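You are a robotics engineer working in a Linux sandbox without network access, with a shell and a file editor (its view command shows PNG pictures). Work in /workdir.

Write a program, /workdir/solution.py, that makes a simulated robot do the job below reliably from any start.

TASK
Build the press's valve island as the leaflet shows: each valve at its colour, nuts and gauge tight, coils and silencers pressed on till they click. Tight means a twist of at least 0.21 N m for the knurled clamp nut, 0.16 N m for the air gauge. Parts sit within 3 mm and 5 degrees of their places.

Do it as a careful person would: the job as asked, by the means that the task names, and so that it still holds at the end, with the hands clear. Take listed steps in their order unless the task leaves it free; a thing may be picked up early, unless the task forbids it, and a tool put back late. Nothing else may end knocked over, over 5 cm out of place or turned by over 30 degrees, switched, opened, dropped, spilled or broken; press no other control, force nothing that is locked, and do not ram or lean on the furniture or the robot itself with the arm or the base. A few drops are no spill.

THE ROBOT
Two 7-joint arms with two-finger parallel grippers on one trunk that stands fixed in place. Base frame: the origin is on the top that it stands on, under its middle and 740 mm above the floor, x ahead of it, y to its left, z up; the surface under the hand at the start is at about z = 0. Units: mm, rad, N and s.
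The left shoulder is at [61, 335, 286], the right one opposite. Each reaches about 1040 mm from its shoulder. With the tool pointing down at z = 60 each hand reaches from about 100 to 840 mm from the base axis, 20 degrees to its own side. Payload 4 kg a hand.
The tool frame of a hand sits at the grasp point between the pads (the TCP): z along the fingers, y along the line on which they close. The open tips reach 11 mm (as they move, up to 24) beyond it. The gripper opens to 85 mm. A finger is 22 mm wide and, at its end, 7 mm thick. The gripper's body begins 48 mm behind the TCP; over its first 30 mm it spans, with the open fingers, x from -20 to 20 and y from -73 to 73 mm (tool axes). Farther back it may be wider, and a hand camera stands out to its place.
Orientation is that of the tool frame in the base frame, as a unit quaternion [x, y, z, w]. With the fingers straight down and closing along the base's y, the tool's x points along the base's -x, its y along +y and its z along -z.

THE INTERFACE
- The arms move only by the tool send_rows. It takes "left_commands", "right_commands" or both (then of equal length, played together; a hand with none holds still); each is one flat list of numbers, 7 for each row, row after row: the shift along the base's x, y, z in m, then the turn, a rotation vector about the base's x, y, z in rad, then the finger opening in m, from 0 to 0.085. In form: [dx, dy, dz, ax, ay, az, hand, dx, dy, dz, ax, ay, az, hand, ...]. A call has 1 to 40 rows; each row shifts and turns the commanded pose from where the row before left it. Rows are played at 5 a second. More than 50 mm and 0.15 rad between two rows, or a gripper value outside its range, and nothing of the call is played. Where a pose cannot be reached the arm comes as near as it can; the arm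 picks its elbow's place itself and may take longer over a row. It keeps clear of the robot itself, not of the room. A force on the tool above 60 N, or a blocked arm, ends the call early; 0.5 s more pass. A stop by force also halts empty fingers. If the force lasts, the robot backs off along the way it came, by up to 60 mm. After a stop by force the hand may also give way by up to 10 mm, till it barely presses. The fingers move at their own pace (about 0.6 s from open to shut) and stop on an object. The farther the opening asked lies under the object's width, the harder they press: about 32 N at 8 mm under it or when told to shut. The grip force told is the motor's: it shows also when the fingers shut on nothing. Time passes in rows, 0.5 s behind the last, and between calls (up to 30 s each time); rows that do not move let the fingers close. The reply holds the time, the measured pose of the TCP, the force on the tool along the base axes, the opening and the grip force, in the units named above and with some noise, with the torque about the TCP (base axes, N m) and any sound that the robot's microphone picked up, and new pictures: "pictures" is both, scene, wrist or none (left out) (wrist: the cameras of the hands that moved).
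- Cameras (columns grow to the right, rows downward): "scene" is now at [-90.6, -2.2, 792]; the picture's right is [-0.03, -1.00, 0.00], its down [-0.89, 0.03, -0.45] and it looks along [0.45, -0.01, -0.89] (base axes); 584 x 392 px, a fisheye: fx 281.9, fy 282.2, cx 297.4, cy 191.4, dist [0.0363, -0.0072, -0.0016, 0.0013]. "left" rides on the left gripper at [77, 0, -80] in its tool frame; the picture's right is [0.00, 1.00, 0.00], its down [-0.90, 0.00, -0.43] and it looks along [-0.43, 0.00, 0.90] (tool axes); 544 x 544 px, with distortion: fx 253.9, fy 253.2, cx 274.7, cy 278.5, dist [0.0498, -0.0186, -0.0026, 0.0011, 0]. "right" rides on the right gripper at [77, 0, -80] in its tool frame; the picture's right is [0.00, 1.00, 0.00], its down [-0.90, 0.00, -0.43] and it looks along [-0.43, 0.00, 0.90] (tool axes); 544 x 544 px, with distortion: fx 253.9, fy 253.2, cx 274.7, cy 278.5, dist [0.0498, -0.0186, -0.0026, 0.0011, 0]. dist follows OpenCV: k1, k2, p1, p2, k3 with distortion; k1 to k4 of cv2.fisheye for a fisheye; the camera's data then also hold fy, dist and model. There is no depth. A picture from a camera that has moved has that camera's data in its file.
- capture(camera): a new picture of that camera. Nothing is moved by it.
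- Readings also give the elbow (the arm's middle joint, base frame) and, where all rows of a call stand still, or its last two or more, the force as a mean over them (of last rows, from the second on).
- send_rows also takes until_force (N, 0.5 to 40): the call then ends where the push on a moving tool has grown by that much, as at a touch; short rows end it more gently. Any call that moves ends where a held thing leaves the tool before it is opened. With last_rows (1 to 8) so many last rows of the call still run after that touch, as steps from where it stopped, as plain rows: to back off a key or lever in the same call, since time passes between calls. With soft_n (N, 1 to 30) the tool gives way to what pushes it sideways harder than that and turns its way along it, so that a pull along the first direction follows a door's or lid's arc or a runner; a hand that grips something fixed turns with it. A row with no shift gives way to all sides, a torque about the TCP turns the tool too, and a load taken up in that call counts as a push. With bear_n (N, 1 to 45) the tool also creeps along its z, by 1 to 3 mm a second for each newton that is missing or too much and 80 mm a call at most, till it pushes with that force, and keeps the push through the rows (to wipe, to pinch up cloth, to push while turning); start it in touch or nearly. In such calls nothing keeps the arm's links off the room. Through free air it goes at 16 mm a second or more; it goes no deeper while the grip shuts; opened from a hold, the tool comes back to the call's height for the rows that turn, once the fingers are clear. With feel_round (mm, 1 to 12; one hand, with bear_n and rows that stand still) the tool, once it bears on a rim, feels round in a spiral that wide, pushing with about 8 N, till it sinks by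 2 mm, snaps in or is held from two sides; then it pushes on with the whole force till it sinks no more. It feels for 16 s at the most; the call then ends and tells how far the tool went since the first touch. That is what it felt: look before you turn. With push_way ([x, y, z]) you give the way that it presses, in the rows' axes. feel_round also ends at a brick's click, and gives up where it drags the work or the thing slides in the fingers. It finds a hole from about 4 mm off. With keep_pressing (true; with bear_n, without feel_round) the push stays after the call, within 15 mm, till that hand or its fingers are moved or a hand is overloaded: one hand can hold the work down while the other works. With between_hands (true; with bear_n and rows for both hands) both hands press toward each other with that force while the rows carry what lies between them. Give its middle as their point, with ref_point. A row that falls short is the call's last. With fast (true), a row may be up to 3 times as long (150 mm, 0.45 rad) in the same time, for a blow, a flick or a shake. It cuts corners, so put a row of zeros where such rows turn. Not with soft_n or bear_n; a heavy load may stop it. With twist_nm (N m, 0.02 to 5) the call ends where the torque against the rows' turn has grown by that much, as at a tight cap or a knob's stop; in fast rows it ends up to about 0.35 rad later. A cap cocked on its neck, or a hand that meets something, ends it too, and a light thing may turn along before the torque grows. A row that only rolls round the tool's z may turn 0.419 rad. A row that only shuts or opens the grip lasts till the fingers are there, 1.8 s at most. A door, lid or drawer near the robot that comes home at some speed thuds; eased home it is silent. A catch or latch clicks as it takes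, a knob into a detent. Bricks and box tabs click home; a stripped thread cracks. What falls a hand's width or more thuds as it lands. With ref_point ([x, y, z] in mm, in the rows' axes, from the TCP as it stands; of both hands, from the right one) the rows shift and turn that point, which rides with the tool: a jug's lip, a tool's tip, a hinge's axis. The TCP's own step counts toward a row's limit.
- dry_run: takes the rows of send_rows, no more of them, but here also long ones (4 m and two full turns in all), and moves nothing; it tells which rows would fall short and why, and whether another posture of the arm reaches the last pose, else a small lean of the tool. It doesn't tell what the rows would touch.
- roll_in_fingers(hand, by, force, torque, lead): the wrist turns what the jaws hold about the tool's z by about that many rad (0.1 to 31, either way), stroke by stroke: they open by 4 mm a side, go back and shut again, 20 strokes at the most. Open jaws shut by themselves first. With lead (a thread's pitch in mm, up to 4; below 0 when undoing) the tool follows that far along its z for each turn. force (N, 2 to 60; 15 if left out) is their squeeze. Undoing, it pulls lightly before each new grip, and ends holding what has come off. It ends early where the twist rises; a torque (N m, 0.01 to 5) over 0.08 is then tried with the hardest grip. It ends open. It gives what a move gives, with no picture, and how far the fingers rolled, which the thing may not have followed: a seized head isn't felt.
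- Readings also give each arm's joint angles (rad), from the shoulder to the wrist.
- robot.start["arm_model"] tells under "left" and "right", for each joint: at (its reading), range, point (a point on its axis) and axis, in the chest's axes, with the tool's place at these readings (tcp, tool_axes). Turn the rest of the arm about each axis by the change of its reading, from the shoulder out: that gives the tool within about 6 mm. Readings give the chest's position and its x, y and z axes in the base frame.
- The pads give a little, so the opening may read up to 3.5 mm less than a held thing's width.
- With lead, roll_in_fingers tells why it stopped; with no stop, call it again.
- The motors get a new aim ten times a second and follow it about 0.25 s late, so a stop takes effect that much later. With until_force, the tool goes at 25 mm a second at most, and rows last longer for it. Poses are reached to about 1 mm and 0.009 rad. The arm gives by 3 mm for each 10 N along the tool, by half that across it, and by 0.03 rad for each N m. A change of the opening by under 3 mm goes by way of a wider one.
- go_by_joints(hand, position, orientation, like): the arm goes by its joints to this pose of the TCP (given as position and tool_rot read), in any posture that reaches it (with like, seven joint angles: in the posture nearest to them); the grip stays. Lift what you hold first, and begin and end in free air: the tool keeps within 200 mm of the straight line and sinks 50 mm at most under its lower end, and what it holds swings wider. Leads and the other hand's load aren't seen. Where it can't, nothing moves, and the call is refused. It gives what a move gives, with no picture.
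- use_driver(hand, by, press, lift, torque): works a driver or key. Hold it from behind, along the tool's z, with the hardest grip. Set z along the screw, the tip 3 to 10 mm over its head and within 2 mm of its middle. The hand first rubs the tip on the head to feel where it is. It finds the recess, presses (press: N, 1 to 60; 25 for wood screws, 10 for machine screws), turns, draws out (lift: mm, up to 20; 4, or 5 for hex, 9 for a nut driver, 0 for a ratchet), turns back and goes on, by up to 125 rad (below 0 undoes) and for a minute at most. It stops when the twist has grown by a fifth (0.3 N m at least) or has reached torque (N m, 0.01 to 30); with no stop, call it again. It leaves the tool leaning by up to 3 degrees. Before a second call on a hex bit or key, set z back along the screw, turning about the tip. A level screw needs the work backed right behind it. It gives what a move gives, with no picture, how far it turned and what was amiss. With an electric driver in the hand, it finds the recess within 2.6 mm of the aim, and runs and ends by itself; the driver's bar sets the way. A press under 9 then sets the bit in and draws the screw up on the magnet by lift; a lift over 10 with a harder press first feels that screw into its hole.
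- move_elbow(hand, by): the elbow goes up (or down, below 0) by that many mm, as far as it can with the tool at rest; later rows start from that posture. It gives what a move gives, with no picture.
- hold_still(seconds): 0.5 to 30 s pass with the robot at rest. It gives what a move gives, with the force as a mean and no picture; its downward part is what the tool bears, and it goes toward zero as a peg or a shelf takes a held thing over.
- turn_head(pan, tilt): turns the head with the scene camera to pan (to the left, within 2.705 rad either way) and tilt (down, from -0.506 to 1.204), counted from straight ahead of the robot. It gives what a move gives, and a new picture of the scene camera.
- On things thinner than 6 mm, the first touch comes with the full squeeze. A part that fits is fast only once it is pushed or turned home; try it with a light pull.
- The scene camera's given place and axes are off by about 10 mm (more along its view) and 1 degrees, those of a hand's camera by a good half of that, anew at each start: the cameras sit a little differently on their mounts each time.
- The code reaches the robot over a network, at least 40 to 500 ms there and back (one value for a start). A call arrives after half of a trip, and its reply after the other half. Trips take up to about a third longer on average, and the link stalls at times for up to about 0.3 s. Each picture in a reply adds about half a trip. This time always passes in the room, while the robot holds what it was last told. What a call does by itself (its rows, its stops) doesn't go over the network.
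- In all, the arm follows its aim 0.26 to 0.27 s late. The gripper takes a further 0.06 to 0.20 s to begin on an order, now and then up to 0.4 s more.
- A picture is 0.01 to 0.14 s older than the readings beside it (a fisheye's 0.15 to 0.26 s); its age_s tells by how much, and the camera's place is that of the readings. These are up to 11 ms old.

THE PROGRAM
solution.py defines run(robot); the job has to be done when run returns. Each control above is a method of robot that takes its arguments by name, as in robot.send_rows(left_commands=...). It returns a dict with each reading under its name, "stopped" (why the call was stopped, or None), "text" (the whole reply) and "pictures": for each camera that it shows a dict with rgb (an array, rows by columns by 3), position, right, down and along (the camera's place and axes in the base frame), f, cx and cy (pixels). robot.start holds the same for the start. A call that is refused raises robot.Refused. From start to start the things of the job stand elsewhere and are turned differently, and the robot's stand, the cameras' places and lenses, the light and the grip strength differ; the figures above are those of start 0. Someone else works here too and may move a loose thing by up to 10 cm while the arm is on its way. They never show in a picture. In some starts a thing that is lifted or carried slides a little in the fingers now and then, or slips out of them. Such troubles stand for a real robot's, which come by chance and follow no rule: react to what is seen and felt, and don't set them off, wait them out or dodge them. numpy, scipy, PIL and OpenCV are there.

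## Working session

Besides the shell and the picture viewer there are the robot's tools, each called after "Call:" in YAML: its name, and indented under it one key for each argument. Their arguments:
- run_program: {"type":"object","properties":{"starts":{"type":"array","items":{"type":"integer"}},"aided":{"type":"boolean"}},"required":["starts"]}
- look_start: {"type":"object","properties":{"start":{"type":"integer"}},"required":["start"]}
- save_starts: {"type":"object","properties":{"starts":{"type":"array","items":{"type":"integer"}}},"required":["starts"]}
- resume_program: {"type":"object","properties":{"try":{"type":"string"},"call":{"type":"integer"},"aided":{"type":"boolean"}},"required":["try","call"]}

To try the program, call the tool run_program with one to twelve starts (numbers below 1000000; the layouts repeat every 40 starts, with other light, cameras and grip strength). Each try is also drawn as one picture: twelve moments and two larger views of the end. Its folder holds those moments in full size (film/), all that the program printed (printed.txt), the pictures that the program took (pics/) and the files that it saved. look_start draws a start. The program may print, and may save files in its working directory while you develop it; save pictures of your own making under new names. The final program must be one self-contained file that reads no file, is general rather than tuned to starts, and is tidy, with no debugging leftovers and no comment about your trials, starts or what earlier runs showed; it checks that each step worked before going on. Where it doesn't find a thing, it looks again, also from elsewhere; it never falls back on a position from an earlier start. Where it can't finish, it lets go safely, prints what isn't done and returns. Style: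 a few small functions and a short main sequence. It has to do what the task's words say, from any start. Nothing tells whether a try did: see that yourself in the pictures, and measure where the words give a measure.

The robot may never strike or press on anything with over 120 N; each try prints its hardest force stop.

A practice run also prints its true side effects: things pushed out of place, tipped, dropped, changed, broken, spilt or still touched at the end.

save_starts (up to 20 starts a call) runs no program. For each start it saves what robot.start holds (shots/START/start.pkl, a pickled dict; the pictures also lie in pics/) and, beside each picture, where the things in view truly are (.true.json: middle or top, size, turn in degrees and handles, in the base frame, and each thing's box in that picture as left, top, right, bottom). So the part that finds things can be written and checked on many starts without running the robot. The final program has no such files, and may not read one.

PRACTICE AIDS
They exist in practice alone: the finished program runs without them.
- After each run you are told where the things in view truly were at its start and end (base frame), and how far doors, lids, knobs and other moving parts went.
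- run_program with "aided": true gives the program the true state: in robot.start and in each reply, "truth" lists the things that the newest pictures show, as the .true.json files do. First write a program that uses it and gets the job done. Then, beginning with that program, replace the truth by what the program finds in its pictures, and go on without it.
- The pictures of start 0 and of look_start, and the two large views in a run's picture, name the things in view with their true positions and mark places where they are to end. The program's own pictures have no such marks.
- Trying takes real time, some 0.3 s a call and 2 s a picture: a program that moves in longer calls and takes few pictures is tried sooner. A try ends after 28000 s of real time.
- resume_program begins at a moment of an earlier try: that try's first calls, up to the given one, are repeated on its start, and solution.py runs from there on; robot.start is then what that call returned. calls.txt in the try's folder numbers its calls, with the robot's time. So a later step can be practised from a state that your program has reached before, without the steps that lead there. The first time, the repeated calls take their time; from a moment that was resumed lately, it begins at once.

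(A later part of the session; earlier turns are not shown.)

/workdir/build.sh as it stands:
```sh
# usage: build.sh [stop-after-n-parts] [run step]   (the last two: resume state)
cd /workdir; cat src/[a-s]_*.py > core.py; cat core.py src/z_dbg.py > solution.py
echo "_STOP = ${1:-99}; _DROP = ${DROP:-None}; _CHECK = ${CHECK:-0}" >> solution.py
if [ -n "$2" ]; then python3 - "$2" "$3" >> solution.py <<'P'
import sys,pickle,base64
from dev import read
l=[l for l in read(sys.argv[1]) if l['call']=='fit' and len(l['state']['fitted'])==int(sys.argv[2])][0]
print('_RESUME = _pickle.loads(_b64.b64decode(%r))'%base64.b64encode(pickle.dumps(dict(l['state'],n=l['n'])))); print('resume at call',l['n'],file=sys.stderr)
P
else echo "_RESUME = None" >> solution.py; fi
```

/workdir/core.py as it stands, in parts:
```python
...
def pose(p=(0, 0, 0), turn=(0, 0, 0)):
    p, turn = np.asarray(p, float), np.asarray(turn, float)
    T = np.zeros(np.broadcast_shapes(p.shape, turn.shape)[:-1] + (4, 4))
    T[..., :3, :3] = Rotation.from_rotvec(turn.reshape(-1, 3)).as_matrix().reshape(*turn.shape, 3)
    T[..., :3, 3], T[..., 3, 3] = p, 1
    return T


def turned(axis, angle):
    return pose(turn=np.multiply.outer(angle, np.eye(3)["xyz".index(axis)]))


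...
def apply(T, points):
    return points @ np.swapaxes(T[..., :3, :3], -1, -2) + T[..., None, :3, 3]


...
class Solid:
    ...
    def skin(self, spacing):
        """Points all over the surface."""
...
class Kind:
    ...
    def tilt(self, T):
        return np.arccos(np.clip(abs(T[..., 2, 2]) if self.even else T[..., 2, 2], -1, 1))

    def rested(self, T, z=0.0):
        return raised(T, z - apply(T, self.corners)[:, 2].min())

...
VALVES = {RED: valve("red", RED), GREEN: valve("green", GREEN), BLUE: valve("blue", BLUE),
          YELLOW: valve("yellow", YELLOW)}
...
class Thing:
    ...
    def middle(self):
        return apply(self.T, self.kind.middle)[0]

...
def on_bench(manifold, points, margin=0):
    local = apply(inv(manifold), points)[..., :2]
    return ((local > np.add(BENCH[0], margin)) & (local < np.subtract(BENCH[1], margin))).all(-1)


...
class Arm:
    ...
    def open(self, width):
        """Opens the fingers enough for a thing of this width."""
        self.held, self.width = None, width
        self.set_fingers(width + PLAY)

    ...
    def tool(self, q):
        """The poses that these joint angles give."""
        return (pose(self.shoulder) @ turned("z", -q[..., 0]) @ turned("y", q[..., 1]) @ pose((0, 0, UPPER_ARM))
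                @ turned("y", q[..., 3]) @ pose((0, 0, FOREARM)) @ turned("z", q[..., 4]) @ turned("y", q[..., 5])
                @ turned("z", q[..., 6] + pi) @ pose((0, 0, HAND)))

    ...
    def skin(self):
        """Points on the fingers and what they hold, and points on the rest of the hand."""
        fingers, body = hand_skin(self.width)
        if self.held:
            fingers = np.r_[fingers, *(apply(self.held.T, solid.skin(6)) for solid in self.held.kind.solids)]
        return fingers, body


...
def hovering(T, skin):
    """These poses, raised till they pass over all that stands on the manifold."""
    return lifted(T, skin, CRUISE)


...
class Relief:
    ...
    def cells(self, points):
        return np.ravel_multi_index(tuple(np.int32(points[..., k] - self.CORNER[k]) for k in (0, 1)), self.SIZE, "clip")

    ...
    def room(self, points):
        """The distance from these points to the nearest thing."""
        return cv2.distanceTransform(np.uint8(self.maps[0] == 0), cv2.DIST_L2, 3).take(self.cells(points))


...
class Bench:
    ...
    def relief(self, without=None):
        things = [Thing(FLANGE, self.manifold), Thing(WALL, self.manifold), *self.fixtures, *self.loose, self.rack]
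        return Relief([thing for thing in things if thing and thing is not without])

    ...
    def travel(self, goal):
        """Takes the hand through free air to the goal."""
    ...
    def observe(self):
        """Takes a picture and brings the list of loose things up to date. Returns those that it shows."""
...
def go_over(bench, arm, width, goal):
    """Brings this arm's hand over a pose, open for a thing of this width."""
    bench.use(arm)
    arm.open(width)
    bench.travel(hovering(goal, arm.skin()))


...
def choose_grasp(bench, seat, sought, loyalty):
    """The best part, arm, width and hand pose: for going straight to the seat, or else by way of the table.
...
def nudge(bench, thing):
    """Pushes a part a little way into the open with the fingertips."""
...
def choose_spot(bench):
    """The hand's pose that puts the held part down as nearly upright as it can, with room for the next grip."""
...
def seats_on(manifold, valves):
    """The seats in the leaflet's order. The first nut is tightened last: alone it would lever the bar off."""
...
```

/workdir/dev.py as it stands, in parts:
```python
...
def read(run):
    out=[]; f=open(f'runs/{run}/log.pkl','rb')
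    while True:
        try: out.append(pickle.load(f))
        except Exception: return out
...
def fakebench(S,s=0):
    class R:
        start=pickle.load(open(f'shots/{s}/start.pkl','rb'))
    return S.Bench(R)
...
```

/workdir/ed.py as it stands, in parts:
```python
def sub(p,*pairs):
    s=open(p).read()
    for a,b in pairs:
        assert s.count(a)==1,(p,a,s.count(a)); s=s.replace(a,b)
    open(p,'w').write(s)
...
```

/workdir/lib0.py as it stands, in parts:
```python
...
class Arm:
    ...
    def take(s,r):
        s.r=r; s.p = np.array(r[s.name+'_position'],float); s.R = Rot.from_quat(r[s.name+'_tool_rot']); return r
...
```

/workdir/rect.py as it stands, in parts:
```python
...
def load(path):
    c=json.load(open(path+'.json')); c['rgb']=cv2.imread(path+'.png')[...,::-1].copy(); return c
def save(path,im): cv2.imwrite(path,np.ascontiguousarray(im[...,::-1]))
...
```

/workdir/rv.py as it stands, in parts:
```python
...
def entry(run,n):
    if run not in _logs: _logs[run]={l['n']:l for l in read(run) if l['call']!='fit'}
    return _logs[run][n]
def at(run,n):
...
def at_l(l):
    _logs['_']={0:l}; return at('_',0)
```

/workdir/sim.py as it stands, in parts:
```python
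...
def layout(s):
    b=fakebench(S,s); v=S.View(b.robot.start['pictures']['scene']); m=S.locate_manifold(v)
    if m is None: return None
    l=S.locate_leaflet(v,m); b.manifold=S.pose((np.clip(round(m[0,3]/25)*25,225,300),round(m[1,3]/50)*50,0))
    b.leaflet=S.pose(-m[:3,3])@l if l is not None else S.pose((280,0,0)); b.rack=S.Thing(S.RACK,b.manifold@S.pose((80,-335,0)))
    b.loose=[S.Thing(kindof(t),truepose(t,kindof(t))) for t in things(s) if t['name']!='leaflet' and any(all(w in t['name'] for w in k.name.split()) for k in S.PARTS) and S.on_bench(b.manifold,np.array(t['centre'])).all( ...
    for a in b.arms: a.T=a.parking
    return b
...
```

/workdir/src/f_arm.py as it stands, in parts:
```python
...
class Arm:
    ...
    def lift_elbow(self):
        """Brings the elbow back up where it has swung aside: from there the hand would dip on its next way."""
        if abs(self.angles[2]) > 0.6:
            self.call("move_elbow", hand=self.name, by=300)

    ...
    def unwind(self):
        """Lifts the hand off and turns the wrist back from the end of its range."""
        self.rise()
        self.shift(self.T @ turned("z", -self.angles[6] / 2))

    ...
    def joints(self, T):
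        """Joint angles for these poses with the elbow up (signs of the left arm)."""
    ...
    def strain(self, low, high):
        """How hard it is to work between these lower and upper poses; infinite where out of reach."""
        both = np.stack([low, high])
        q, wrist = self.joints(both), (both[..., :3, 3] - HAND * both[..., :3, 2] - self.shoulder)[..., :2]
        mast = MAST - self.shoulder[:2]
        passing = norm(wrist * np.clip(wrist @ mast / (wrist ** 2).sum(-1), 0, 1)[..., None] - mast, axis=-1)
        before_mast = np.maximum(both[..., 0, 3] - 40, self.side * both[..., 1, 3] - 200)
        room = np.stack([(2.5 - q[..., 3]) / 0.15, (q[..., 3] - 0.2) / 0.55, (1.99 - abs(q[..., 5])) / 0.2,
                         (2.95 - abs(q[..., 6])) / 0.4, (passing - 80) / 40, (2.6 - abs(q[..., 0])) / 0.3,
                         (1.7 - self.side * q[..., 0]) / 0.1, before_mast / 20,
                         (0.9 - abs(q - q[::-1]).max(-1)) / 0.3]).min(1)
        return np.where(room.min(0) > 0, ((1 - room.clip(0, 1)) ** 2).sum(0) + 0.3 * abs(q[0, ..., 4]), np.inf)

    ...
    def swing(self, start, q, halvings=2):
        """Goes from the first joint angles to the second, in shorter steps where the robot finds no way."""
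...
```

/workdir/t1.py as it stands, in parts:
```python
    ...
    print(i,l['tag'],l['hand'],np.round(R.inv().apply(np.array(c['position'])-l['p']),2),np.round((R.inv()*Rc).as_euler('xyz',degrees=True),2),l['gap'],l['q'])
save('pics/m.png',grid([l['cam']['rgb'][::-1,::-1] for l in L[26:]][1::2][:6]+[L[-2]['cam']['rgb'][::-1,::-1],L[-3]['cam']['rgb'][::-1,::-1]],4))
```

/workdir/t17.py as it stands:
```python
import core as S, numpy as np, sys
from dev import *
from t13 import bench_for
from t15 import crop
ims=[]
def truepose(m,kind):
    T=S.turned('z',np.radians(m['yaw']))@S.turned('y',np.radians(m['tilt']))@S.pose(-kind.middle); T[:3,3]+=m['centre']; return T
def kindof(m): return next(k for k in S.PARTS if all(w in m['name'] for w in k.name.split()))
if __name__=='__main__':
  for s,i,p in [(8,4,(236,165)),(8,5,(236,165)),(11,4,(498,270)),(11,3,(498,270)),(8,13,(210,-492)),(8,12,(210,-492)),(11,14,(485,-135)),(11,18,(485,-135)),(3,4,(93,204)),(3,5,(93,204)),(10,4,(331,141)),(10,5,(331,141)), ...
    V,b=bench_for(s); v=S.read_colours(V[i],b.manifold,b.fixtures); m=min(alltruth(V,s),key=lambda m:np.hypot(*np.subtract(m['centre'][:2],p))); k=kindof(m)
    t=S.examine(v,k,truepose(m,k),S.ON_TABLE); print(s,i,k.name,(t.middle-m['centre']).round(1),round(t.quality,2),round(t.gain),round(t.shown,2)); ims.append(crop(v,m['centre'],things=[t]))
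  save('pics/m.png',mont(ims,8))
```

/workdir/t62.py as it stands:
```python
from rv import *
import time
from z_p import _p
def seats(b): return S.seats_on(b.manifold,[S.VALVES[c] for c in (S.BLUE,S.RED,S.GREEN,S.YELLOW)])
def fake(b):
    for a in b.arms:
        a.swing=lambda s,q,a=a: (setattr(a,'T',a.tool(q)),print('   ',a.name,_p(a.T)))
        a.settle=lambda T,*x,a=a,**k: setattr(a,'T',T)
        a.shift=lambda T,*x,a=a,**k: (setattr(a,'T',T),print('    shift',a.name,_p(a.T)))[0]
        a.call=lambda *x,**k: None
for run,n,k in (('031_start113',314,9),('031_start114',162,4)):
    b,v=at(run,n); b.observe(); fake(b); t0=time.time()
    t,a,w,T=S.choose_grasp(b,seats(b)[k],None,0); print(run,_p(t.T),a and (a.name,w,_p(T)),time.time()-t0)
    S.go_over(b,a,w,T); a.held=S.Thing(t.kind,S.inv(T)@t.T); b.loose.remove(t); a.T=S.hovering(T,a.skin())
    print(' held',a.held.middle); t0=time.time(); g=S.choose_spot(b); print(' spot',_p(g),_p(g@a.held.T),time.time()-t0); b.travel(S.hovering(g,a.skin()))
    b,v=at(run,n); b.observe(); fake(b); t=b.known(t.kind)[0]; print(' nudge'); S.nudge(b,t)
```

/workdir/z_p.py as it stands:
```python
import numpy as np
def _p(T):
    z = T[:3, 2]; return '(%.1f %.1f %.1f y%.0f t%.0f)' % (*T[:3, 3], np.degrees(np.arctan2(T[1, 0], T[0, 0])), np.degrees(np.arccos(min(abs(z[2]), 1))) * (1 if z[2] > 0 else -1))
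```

```bash
cd /workdir; sed -n 1,40p sim.py; cat > t63.py <<'P'
"random shifts of each part by up to 100 mm: is there a grasp, or do nudges give one?"
from sim import *
rng=np.random.default_rng(int(sys.argv[2])); N=bad=0
for s in eval(sys.argv[1]):
    b=layout(s)
    if b is None: continue
    pushes=[]
    for a in b.arms:
        a.T=a.parking; a.swing=lambda s,q,a=a: setattr(a,'T',a.tool(q)); a.settle=lambda T,*x,a=a,**k: setattr(a,'T',T); a.call=lambda *x,**k: None
        a.shift=lambda T,*x,a=a,**k: (pushes.append((T-a.T)[:3,3]),setattr(a,'T',T))[1]
    for seat in S.seats_on(b.manifold,[S.VALVES[c] for c in (S.BLUE,S.RED,S.GREEN,S.YELLOW)]):
        if b.known(seat.kind) and not seat.started:
            t=b.known(seat.kind)[0]; others=b.relief(without=t); T0=t.T
            pts=np.concatenate([x.skin(6) for x in t.kind.solids])
            for k in range(30):
                an=rng.uniform(0,7); t.T=S.pose(rng.uniform(60,100)*np.array([np.cos(an),np.sin(an),0]))@t.kind.rested(T0)
                if (others.maps[0].take(others.cells(S.apply(t.T,pts)))==0).all() and S.on_bench(b.manifold,t.middle[None]).all(): break
            known=b.known; b.known=lambda kind:[t]; N+=1; story=[]
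            for k in range(6):
                _,a,w,T=S.choose_grasp(b,seat,None,0)
                if a: break
                story.append(t.middle.round()[:2].tolist()); pushes.clear()
                try: S.nudge(b,t); t.T=S.pose([p for p in pushes if abs(np.linalg.norm(p)-60)<1][0]*0.75)@t.T
                except S.Failed as e: story.append(str(e)); break
            if a:
                try: S.go_over(b,a,w,T); a.held=S.Thing(t.kind,S.inv(T)@t.T); b.loose.remove(t); a.T=S.hovering(T,a.skin()); b.travel(S.hovering(S.choose_spot(b),a.skin()))
                except S.Failed as e: story.append('carry %s %s'%(t.middle.round()[:2].tolist(),e))
                a.held=None
            if story: print(s,b.manifold[:2,3],t.kind.name,'t%.0f'%np.degrees(t.kind.tilt(t.T)),story,'ok' if a else 'STUCK',flush=True)
            b.known=known; b.shunned=[]
            if t in b.loose: b.loose.remove(t)
        b.fitted.append(S.Thing(seat.kind,seat.T))
print('cases',N)
P
(OMP_NUM_THREADS=1 timeout 560 python3 t63.py "range(0,30,2)" 1 > o1.txt 2>&1 &
OMP_NUM_THREADS=1 timeout 560 python3 t63.py "range(1,30,2)" 2 > o2.txt 2>&1; wait); cat o1.txt o2.txt
```

```text
"kinematic stand-in for the robot, to test the planner on true layouts"
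import core as S, numpy as np, sys, time
from dev import *
from lst import things
from t17 import truepose, kindof
np.set_printoptions(suppress=True,linewidth=200,precision=1)
def layout(s):
    b=fakebench(S,s); v=S.View(b.robot.start['pictures']['scene']); m=S.locate_manifold(v)
    if m is None: return None
    l=S.locate_leaflet(v,m); b.manifold=S.pose((np.clip(round(m[0,3]/25)*25,225,300),round(m[1,3]/50)*50,0))
    b.leaflet=S.pose(-m[:3,3])@l if l is not None else S.pose((280,0,0)); b.rack=S.Thing(S.RACK,b.manifold@S.pose((80,-335,0)))
    b.loose=[S.Thing(kindof(t),truepose(t,kindof(t))) for t in things(s) if t['name']!='leaflet' and any(all(w in t['name'] for w in k.name.split()) for k in S.PARTS) and S.on_bench(b.manifold,np.array(t['centre'])).all()]
    for a in b.arms: a.T=a.parking
    return b
if __name__=='__main__':
  for s in eval(sys.argv[1]):
    b=layout(s)
    if b is None: print(s,'no manifold'); continue
    out=[]; t0=time.time(); n=0
    for seat in S.seats_on(b.manifold,[S.VALVES[c] for c in (S.BLUE,S.RED,S.GREEN,S.YELLOW)]):
        nm=seat.kind.name.split()[-1][:3]
        if b.known(seat.kind):
            n+=1
            try:
                t,a,w,T=S.choose_grasp(b,seat); b.arm=a; a.T=S.hovering(T,S.hand_skin(w)); a.width=w; a.held=S.Thing(t.kind,S.inv(T)@t.T); b.loose.remove(t); g=S.seating_pose(b,seat)
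                ln=np.degrees(S.lean(T))
                out.append('%s%s%s'%(nm,a.name[0].upper(),'' if ln<1 and w==t.kind.holds[0].width and g is not None else '[w%d l%d%s]'%(w,ln,' RELAY' if g is None else '>%d'%np.degrees(S.lean(g)))))
                a.held=None
            except S.Failed as e: out.append(nm+' FAIL %s'%[t.middle.round() for t in b.known(seat.kind)])
        b.fitted.append(S.Thing(seat.kind,seat.T))
    print(s,b.manifold[:2,3],' '.join(out),'%.1fs'%((time.time()-t0)/n),flush=True)
4 [275.  50.] clamp nut t0 [[363.0, -175.0], 'no hand can get there'] STUCK
16 [225. -50.] throttle plate t0 [[19.0, 215.0]] ok
24 [225. 100.] throttle plate t0 [[102.0, 251.0], [134.0, 283.0], 'no hand can get there'] STUCK
28 [275.  50.] throttle plate t0 [[348.0, 247.0]] ok
cases 240
9 [ 225. -200.] throttle plate t0 [[4.0, 142.0], 'no hand can get there'] STUCK
cases 240
```

```bash
cd /workdir; cat > t64.py <<'P'
from sim import *
import pickle,cv2
src=open('t63.py').read().replace("            if story: print","            if story and not a: pickle.dump((b.manifold,b.leaflet,[(x.kind.name,x.T) for x in b.loose if x is not t],[(x.kind.name,x.T) for x in b.fitted],t.kind.name,first),open('stuck%d_%s.pkl'%(s,t.kind.name[-3:]),'wb'))\n            if story: print").replace("story=[]","story=[]; first=t.T")
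open('t63.py','w').write(src)
P
python3 t64.py; (OMP_NUM_THREADS=1 timeout 560 python3 t63.py "range(0,30,2)" 1 > o1.txt 2>&1 &
OMP_NUM_THREADS=1 timeout 560 python3 t63.py "range(1,30,2)" 2 > o2.txt 2>&1; wait); (OMP_NUM_THREADS=1 timeout 300 python3 t63.py "range(0,30)" 3 > o3.txt 2>&1 &
OMP_NUM_THREADS=1 timeout 300 python3 t63.py "range(0,30)" 4 > o4.txt 2>&1; wait); cat o3.txt o4.txt; ls stuck*
```

```text
4 [275.  50.] throttle plate t0 [[304.0, 408.0], [304.0, 363.0]] ok
8 [ 225. -100.] throttle plate t0 [[25.0, 202.0], 'no hand can get there'] STUCK
10 [ 225. -200.] coil t0 [[132.0, -344.0], 'no hand can get there'] STUCK
11 [275.  50.] throttle plate t0 [[121.0, 344.0]] ok
16 [225. -50.] throttle plate t0 [[-2.0, 105.0], 'no hand can get there'] STUCK
9 [ 225. -200.] throttle plate t0 [[-18.0, 127.0], 'no hand can get there'] STUCK
16 [225. -50.] throttle plate t0 [[61.0, 230.0]] ok
17 [275.  50.] throttle plate t0 [[440.0, 166.0]] ok
17 [275.  50.] coil t0 [[16.0, -119.0], 'no hand can get there'] STUCK
stuck10_oil.pkl
stuck16_ate.pkl
stuck17_oil.pkl
stuck24_ate.pkl
stuck4_nut.pkl
stuck8_ate.pkl
stuck9_ate.pkl
```

```bash
cd /workdir; cat > t64.py <<'P'
from sim import *
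import pickle,cv2,glob
from z_p import _p
K={k.name:k for k in S.PARTS}; ims=[]
for f in sorted(glob.glob('stuck*.pkl')):
    b=fakebench(S); b.manifold,b.leaflet,L,F,name,T=pickle.load(open(f,'rb')); t=S.Thing(K[name],T)
    b.loose=[S.Thing(K[n],X) for n,X in L]+[t]; b.fitted=[S.Thing(K[n],X) for n,X in F]; b.rack=S.Thing(S.RACK,b.manifold@S.pose((80,-335,0)))
    for a in b.arms:
        a.T=a.parking; a.swing=lambda s,q,a=a: setattr(a,'T',a.tool(q)); a.settle=lambda T,*x,a=a,**k: setattr(a,'T',T); a.call=lambda *x,**k: None; a.shift=a.settle
    b.known=lambda k:[t]; seat=S.seats_on(b.manifold,[S.VALVES[c] for c in (S.BLUE,S.RED,S.GREEN,S.YELLOW)])[len(F)]
    r=b.relief(); m=r.maps[0]; c=np.int32(t.middle[:2]-r.CORNER); im=cv2.applyColorMap(np.uint8(np.sqrt(m[c[0]-150:c[0]+150,c[1]-150:c[1]+150][::-1,::-1].clip(0,150)/150)*255),cv2.COLORMAP_JET); cv2.putText(im,f[5:-4],(4,16),0,.55,(255,255,255),2); ims.append(im)
    _,a,w,G=S.choose_grasp(b,seat,None,0); res=a and (a.name,w,_p(G))
    try:
        if a: S.go_over(b,a,w,G); a.held=S.Thing(t.kind,S.inv(G)@t.T); b.loose.remove(t); a.T=S.hovering(G,a.skin()); b.travel(S.hovering(S.choose_spot(b),a.skin()))
        else: S.nudge(b,t); res='nudge '+b.arm.name+_p(b.arm.T)
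    except S.Failed as e: res=(res,str(e))
    print(f,t.middle.round(),res)
save('pics/m.png',mont(ims,4))
P
python3 - <<'P'
from ed import *
sub('src/f_arm.py',('np.maximum(both[..., 0, 3] - 40, self.side * both[..., 1, 3] - 200)','np.maximum(both[..., 0, 3] + 50, self.side * both[..., 1, 3] - 200)'),('before_mast / 20','before_mast / 100'))
P
sh build.sh; python3 t64.py; cat t54.py
```

```text
stuck10_oil.pkl [ 132. -344.   16.] (None, 'no hand can get there')
stuck16_ate.pkl [ -2. 105.   6.] nudge right(-18.8 111.9 154.3 y92 t-21)
stuck17_oil.pkl [  16. -119.   16.] ('left', 22, '(18.8 -121.9 30.8 y-49 t-15)')
stuck24_ate.pkl [102. 251.   6.] nudge left(111.3 241.3 155.0 y170 t-34)
stuck4_nut.pkl [ 363. -175.    7.] (None, 'no hand can get there')
stuck8_ate.pkl [ 25. 202.   6.] ('left', 22, '(29.5 197.0 29.1 y-48 t-30)')
stuck9_ate.pkl [-18. 127.   6.] ('right', 22, '(-10.7 126.8 29.1 y-1 t-30)')
"random walks over the lookouts: can the arm always get away again?"
from rv import *
import pickle,collections
rng=np.random.default_rng(int(sys.argv[1])); cnt=collections.Counter()
import glob
for f in sorted(glob.glob('ds/021_*.pick'))[int(sys.argv[1])::3]:
    st=pickle.load(open(f,'rb'))[0]['state']; b=fakebench(S)
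    b.manifold,b.leaflet,b.rack=st['manifold'],st['leaflet'],des(st['rack']); b.loose=[des(t) for t in st['loose']]
    R=b.relief(); b.relief=lambda without=None: R
    for a in b.arms:
        a.T=a.parking
        def swing(s,q,a=a): a.T=a.tool(q)
        def settle(g,*x,a=a): a.T=g
        a.swing,a.settle,a.set_fingers=swing,settle,lambda o:None
    P=S.apply(b.manifold,S.LOOKOUTS)
    for k in range(72):
        i=rng.integers(len(P)) if k>=48 else k%24; side=S.turned('z',rng.uniform(0,7))[:3,0]; was=(b.arm.name[0],b.arm.T[:3,3].round())
        try: b.aim_camera(P[i]+40*side,340,side=side[:2]/4); cnt['ok']+=1
        except S.Blocked: cnt['blocked']+=1; print(f[7:14],'blocked',*was,'->',b.arm.name[0],b.arm.goal[:3,3].round(),S.LOOKOUTS[i][:2]); continue
        except S.Failed: cnt['none']+=1; print(f[7:14],'none',P[i].round()); continue
        T=b.arm.T
        try: b.travel(b.arm.parking)
        except S.Blocked: cnt['STUCK']+=1; print(f[7:14],'STUCK',b.arm.name,T[:3,3].round(),b.arm.joints(T).round(2))
        b.arm.T=T
print(cnt)
```

View /workdir/pics/m.png

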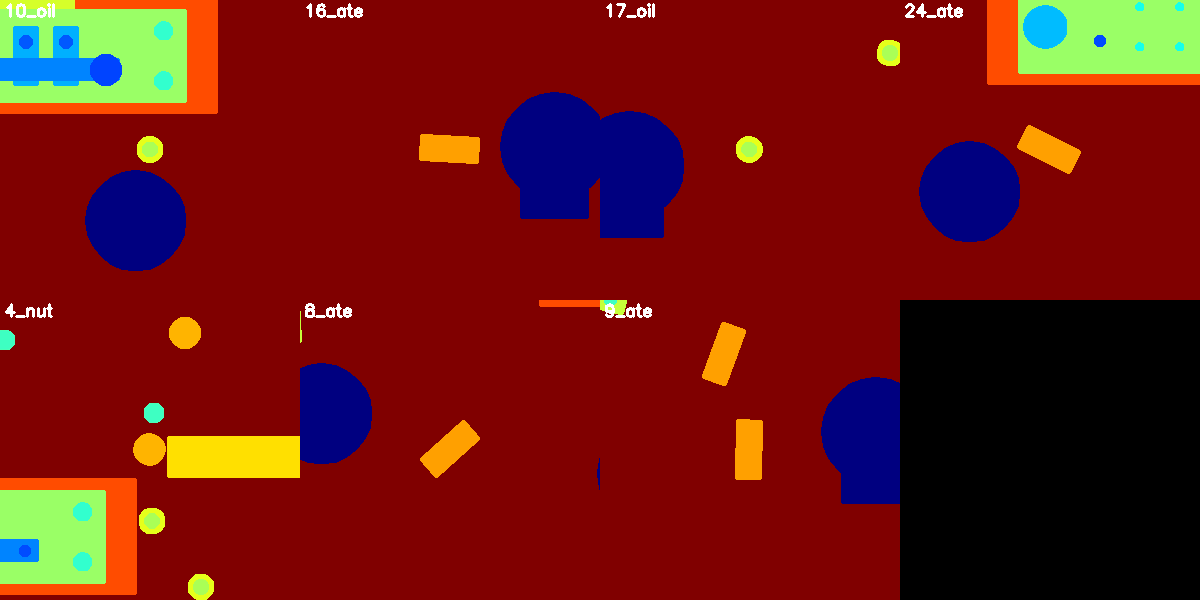

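```bash
cd /workdir; sed -i "s/a.swing,a.settle,a.set_fingers=swing,settle,lambda o:None/a.swing,a.settle,a.set_fingers,a.lift_elbow=swing,settle,lambda o:None,lambda:None/" t54.py; (OMP_NUM_THREADS=1 timeout 280 python3 t54.py 0 > o1.txt 2>&1 &
OMP_NUM_THREADS=1 timeout 280 python3 t54.py 1 > o2.txt 2>&1; wait); cat o1.txt o2.txt
```

```text
Counter({'ok': 288})
Counter({'ok': 288})
```

```bash
cd /workdir; python3 - <<'P'
from ed import *
sub('src/f_arm.py',('before_mast = np.maximum(both[..., 0, 3] + 50, self.side * both[..., 1, 3] - 200)','beside_mast = np.minimum(50 - both[..., 0, 3], 210 - self.side * both[..., 1, 3]).clip(0)'),
('before_mast / 100,','(100 - beside_mast) / 20,'),
('''        return np.where(room.min(0) > 0, ((1 - room.clip(0, 1)) ** 2).sum(0) + 0.3 * abs(q[0, ..., 4]), np.inf)''',
'''        costs = ((1 - room.clip(0, 1)) ** 2 + beside_mast / 15).sum(0) + 0.3 * abs(q[0, ..., 4])
        return np.where(room.min(0) > 0, costs, np.inf)'''))
P
sh build.sh; awk 'length>120' src/[a-s]_*.py; python3 t64.py; python3 - <<'P'
"ghosts at the rail with the wider bench?"
from rv import *
for run in ('031_start114','031_start113','031_start104'):
    for l in read(run):
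        if l['call']=='fit' or not l['r'].get('pictures') or 'observe' not in l['stack']: continue
        if l['n']>360: break
        b,v=at_l(l)
        if v.T[0,3]+v.T[2,3]<b.manifold[0,3]+490 or l['n']%2: continue
        print(l['n'],[(t.kind.name,t.middle.round().tolist(),round(float(t.quality),2)) for t in b.observe() if t.middle[0]>b.manifold[0,3]+400],end=' ')
    print()
P
rm -rf src_032; cp -r src src_032
```

```text
50 [] 160 [('throttle plate', [731.0, 387.0, 6.0], 0.95)] 162 [('throttle plate', [731.0, 387.0, 6.0], 0.94)] 166 [('throttle plate', [731.0, 387.0, 6.0], 1.0)] 170 [('throttle plate', [731.0, 387.0, 6.0], 1.0)] 174 [('throttle plate', [731.0, 387.0, 6.0], 0.93)] 202 [] 206 [] 224 [] 234 [] 
50 [] 104 [] 288 [] 

Traceback (most recent call last):
  File "/workdir/t64.py", line 12, in <module>
    _,a,w,G=S.choose_grasp(b,seat,None,0); res=a and (a.name,w,_p(G))
            ~~~~~~~~~~~~~~^^^^^^^^^^^^^^^
  File "/workdir/core.py", line 1264, in choose_grasp
    onward = np.minimum(bench.rate(seat.T @ kind.twins[:, None] @ grasps, skin, everything).min(1) + hold.along,
                        ~~~~~~~~~~^^^^^^^^^^^^^^^^^^^^^^^^^^^^^^^^^^^^^^^^^^^^^^^^^^^^^^^^^
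  File "/workdir/core.py", line 1010, in rate
    cost[fit] = (crowding[crowding < np.inf] + arm.strain(low, high) + awkwardness(low)
                                               ~~~~~~~~~~^^^^^^^^^^^
  File "/workdir/core.py", line 875, in strain
    costs = ((1 - room.clip(0, 1)) ** 2 + beside_mast / 15).sum(0) + 0.3 * abs(q[0, ..., 4])
             ~~~~~~~~~~~~~~~~~~~~~~~~~~~^~~~~~~~~~~~~~~~~~
ValueError: operands could not be broadcast together with shapes (9,528) (2,528) 
```

```bash
cd /workdir; python3 - <<'P'
from ed import *
sub('src/f_arm.py',('((1 - room.clip(0, 1)) ** 2 + beside_mast / 15).sum(0) +','((1 - room.clip(0, 1)) ** 2).sum(0) + beside_mast[0] / 8 +'))
P
sh build.sh; awk 'length>120' src/[a-s]_*.py; python3 t64.py && python3 t62.py | grep -v "^    " && python3 - <<'P'
"the new arm calls against a stand-in robot"
from rv import *
b,v=at('031_start58',311); a=b.arm; r=entry('031_start58',311)['r']; print(a.name,a.angles)
class R:
    Refused=KeyError
    def __getattr__(s,n): return lambda **k: (print(n,{x:(np.round(np.reshape(y,(-1,7)).sum(0),2) if 'comm' in x else y) for x,y in k.items()}),r)[1]
a.robot=R(); a.unwind(); a.lift_elbow(); T=a.T@S.turned('z',-a.angles[6]/2); print(a.joints(a.T),a.joints(T)); a.swing(a.joints(a.T),a.joints(a.T))
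P
rm -rf src_032; cp -r src src_032
```

```text
stuck10_oil.pkl [ 132. -344.   16.] (None, 'no hand can get there')
stuck16_ate.pkl [ -2. 105.   6.] nudge right(1.4 120.6 152.3 y31 t-34)
stuck17_oil.pkl [  16. -119.   16.] ('left', 22, '(19.5 -121.2 30.8 y-34 t-15)')
stuck24_ate.pkl [102. 251.   6.] nudge left(111.3 241.3 155.0 y170 t-34)
stuck4_nut.pkl [ 363. -175.    7.] (None, 'no hand can get there')
stuck8_ate.pkl [ 25. 202.   6.] ('left', 22, '(29.5 197.0 29.1 y-48 t-30)')
stuck9_ate.pkl [-18. 127.   6.] ('right', 22, '(-10.7 126.8 29.1 y-1 t-30)')
031_start113 (535.9 306.9 0.1 y17 t0) ('left', 18, '(444.9 279.8 27.1 y-163 t-0)') 0.563683271408081
 held [-95.   0.  22.]
 spot (382.5 337.7 29.1 y-120 t-0) (430.0 420.0 2.1 y60 t0) 0.5310368537902832
 nudge
031_start114 (730.8 387.3 0.1 y87 t0) ('left', 22, '(723.9 387.7 29.1 y177 t-30)') 0.6583797931671143
 held [ 5.5  0.  23.4]
 spot (426.5 -111.0 31.1 y-120 t-30) (430.0 -105.0 2.1 y150 t0) 0.9234685897827148
 nudge
left [-0.5  0.7 -1.7  2.3  0.8  1.1  3.1]
send_rows {'left_commands': array([ 0. ,  0. ,  0. , -0. , -0. ,  1.5,  0.5])}
move_elbow {'hand': 'left', 'by': 300}
[ 0.6  0.1  0.   2.4  0.   0.7 -2.1] [0.6 0.1 0.  2.4 0.  0.7 2.6]
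go_by_joints {'hand': 'left', 'position': [260.4000000000001, 199.39999999999992, 149.80000000000024], 'like': [0.5800936668256909, 0.10427455422873799, 0.0, 2.366261738126119, 0.0031471675957276146, 0.6706399139044525, -2.1420398576418154], 'orientation': [0.7110956487975776, 0.7030945725804458, 0.0010001345271414997, 4.714349079471685e-16]}
```

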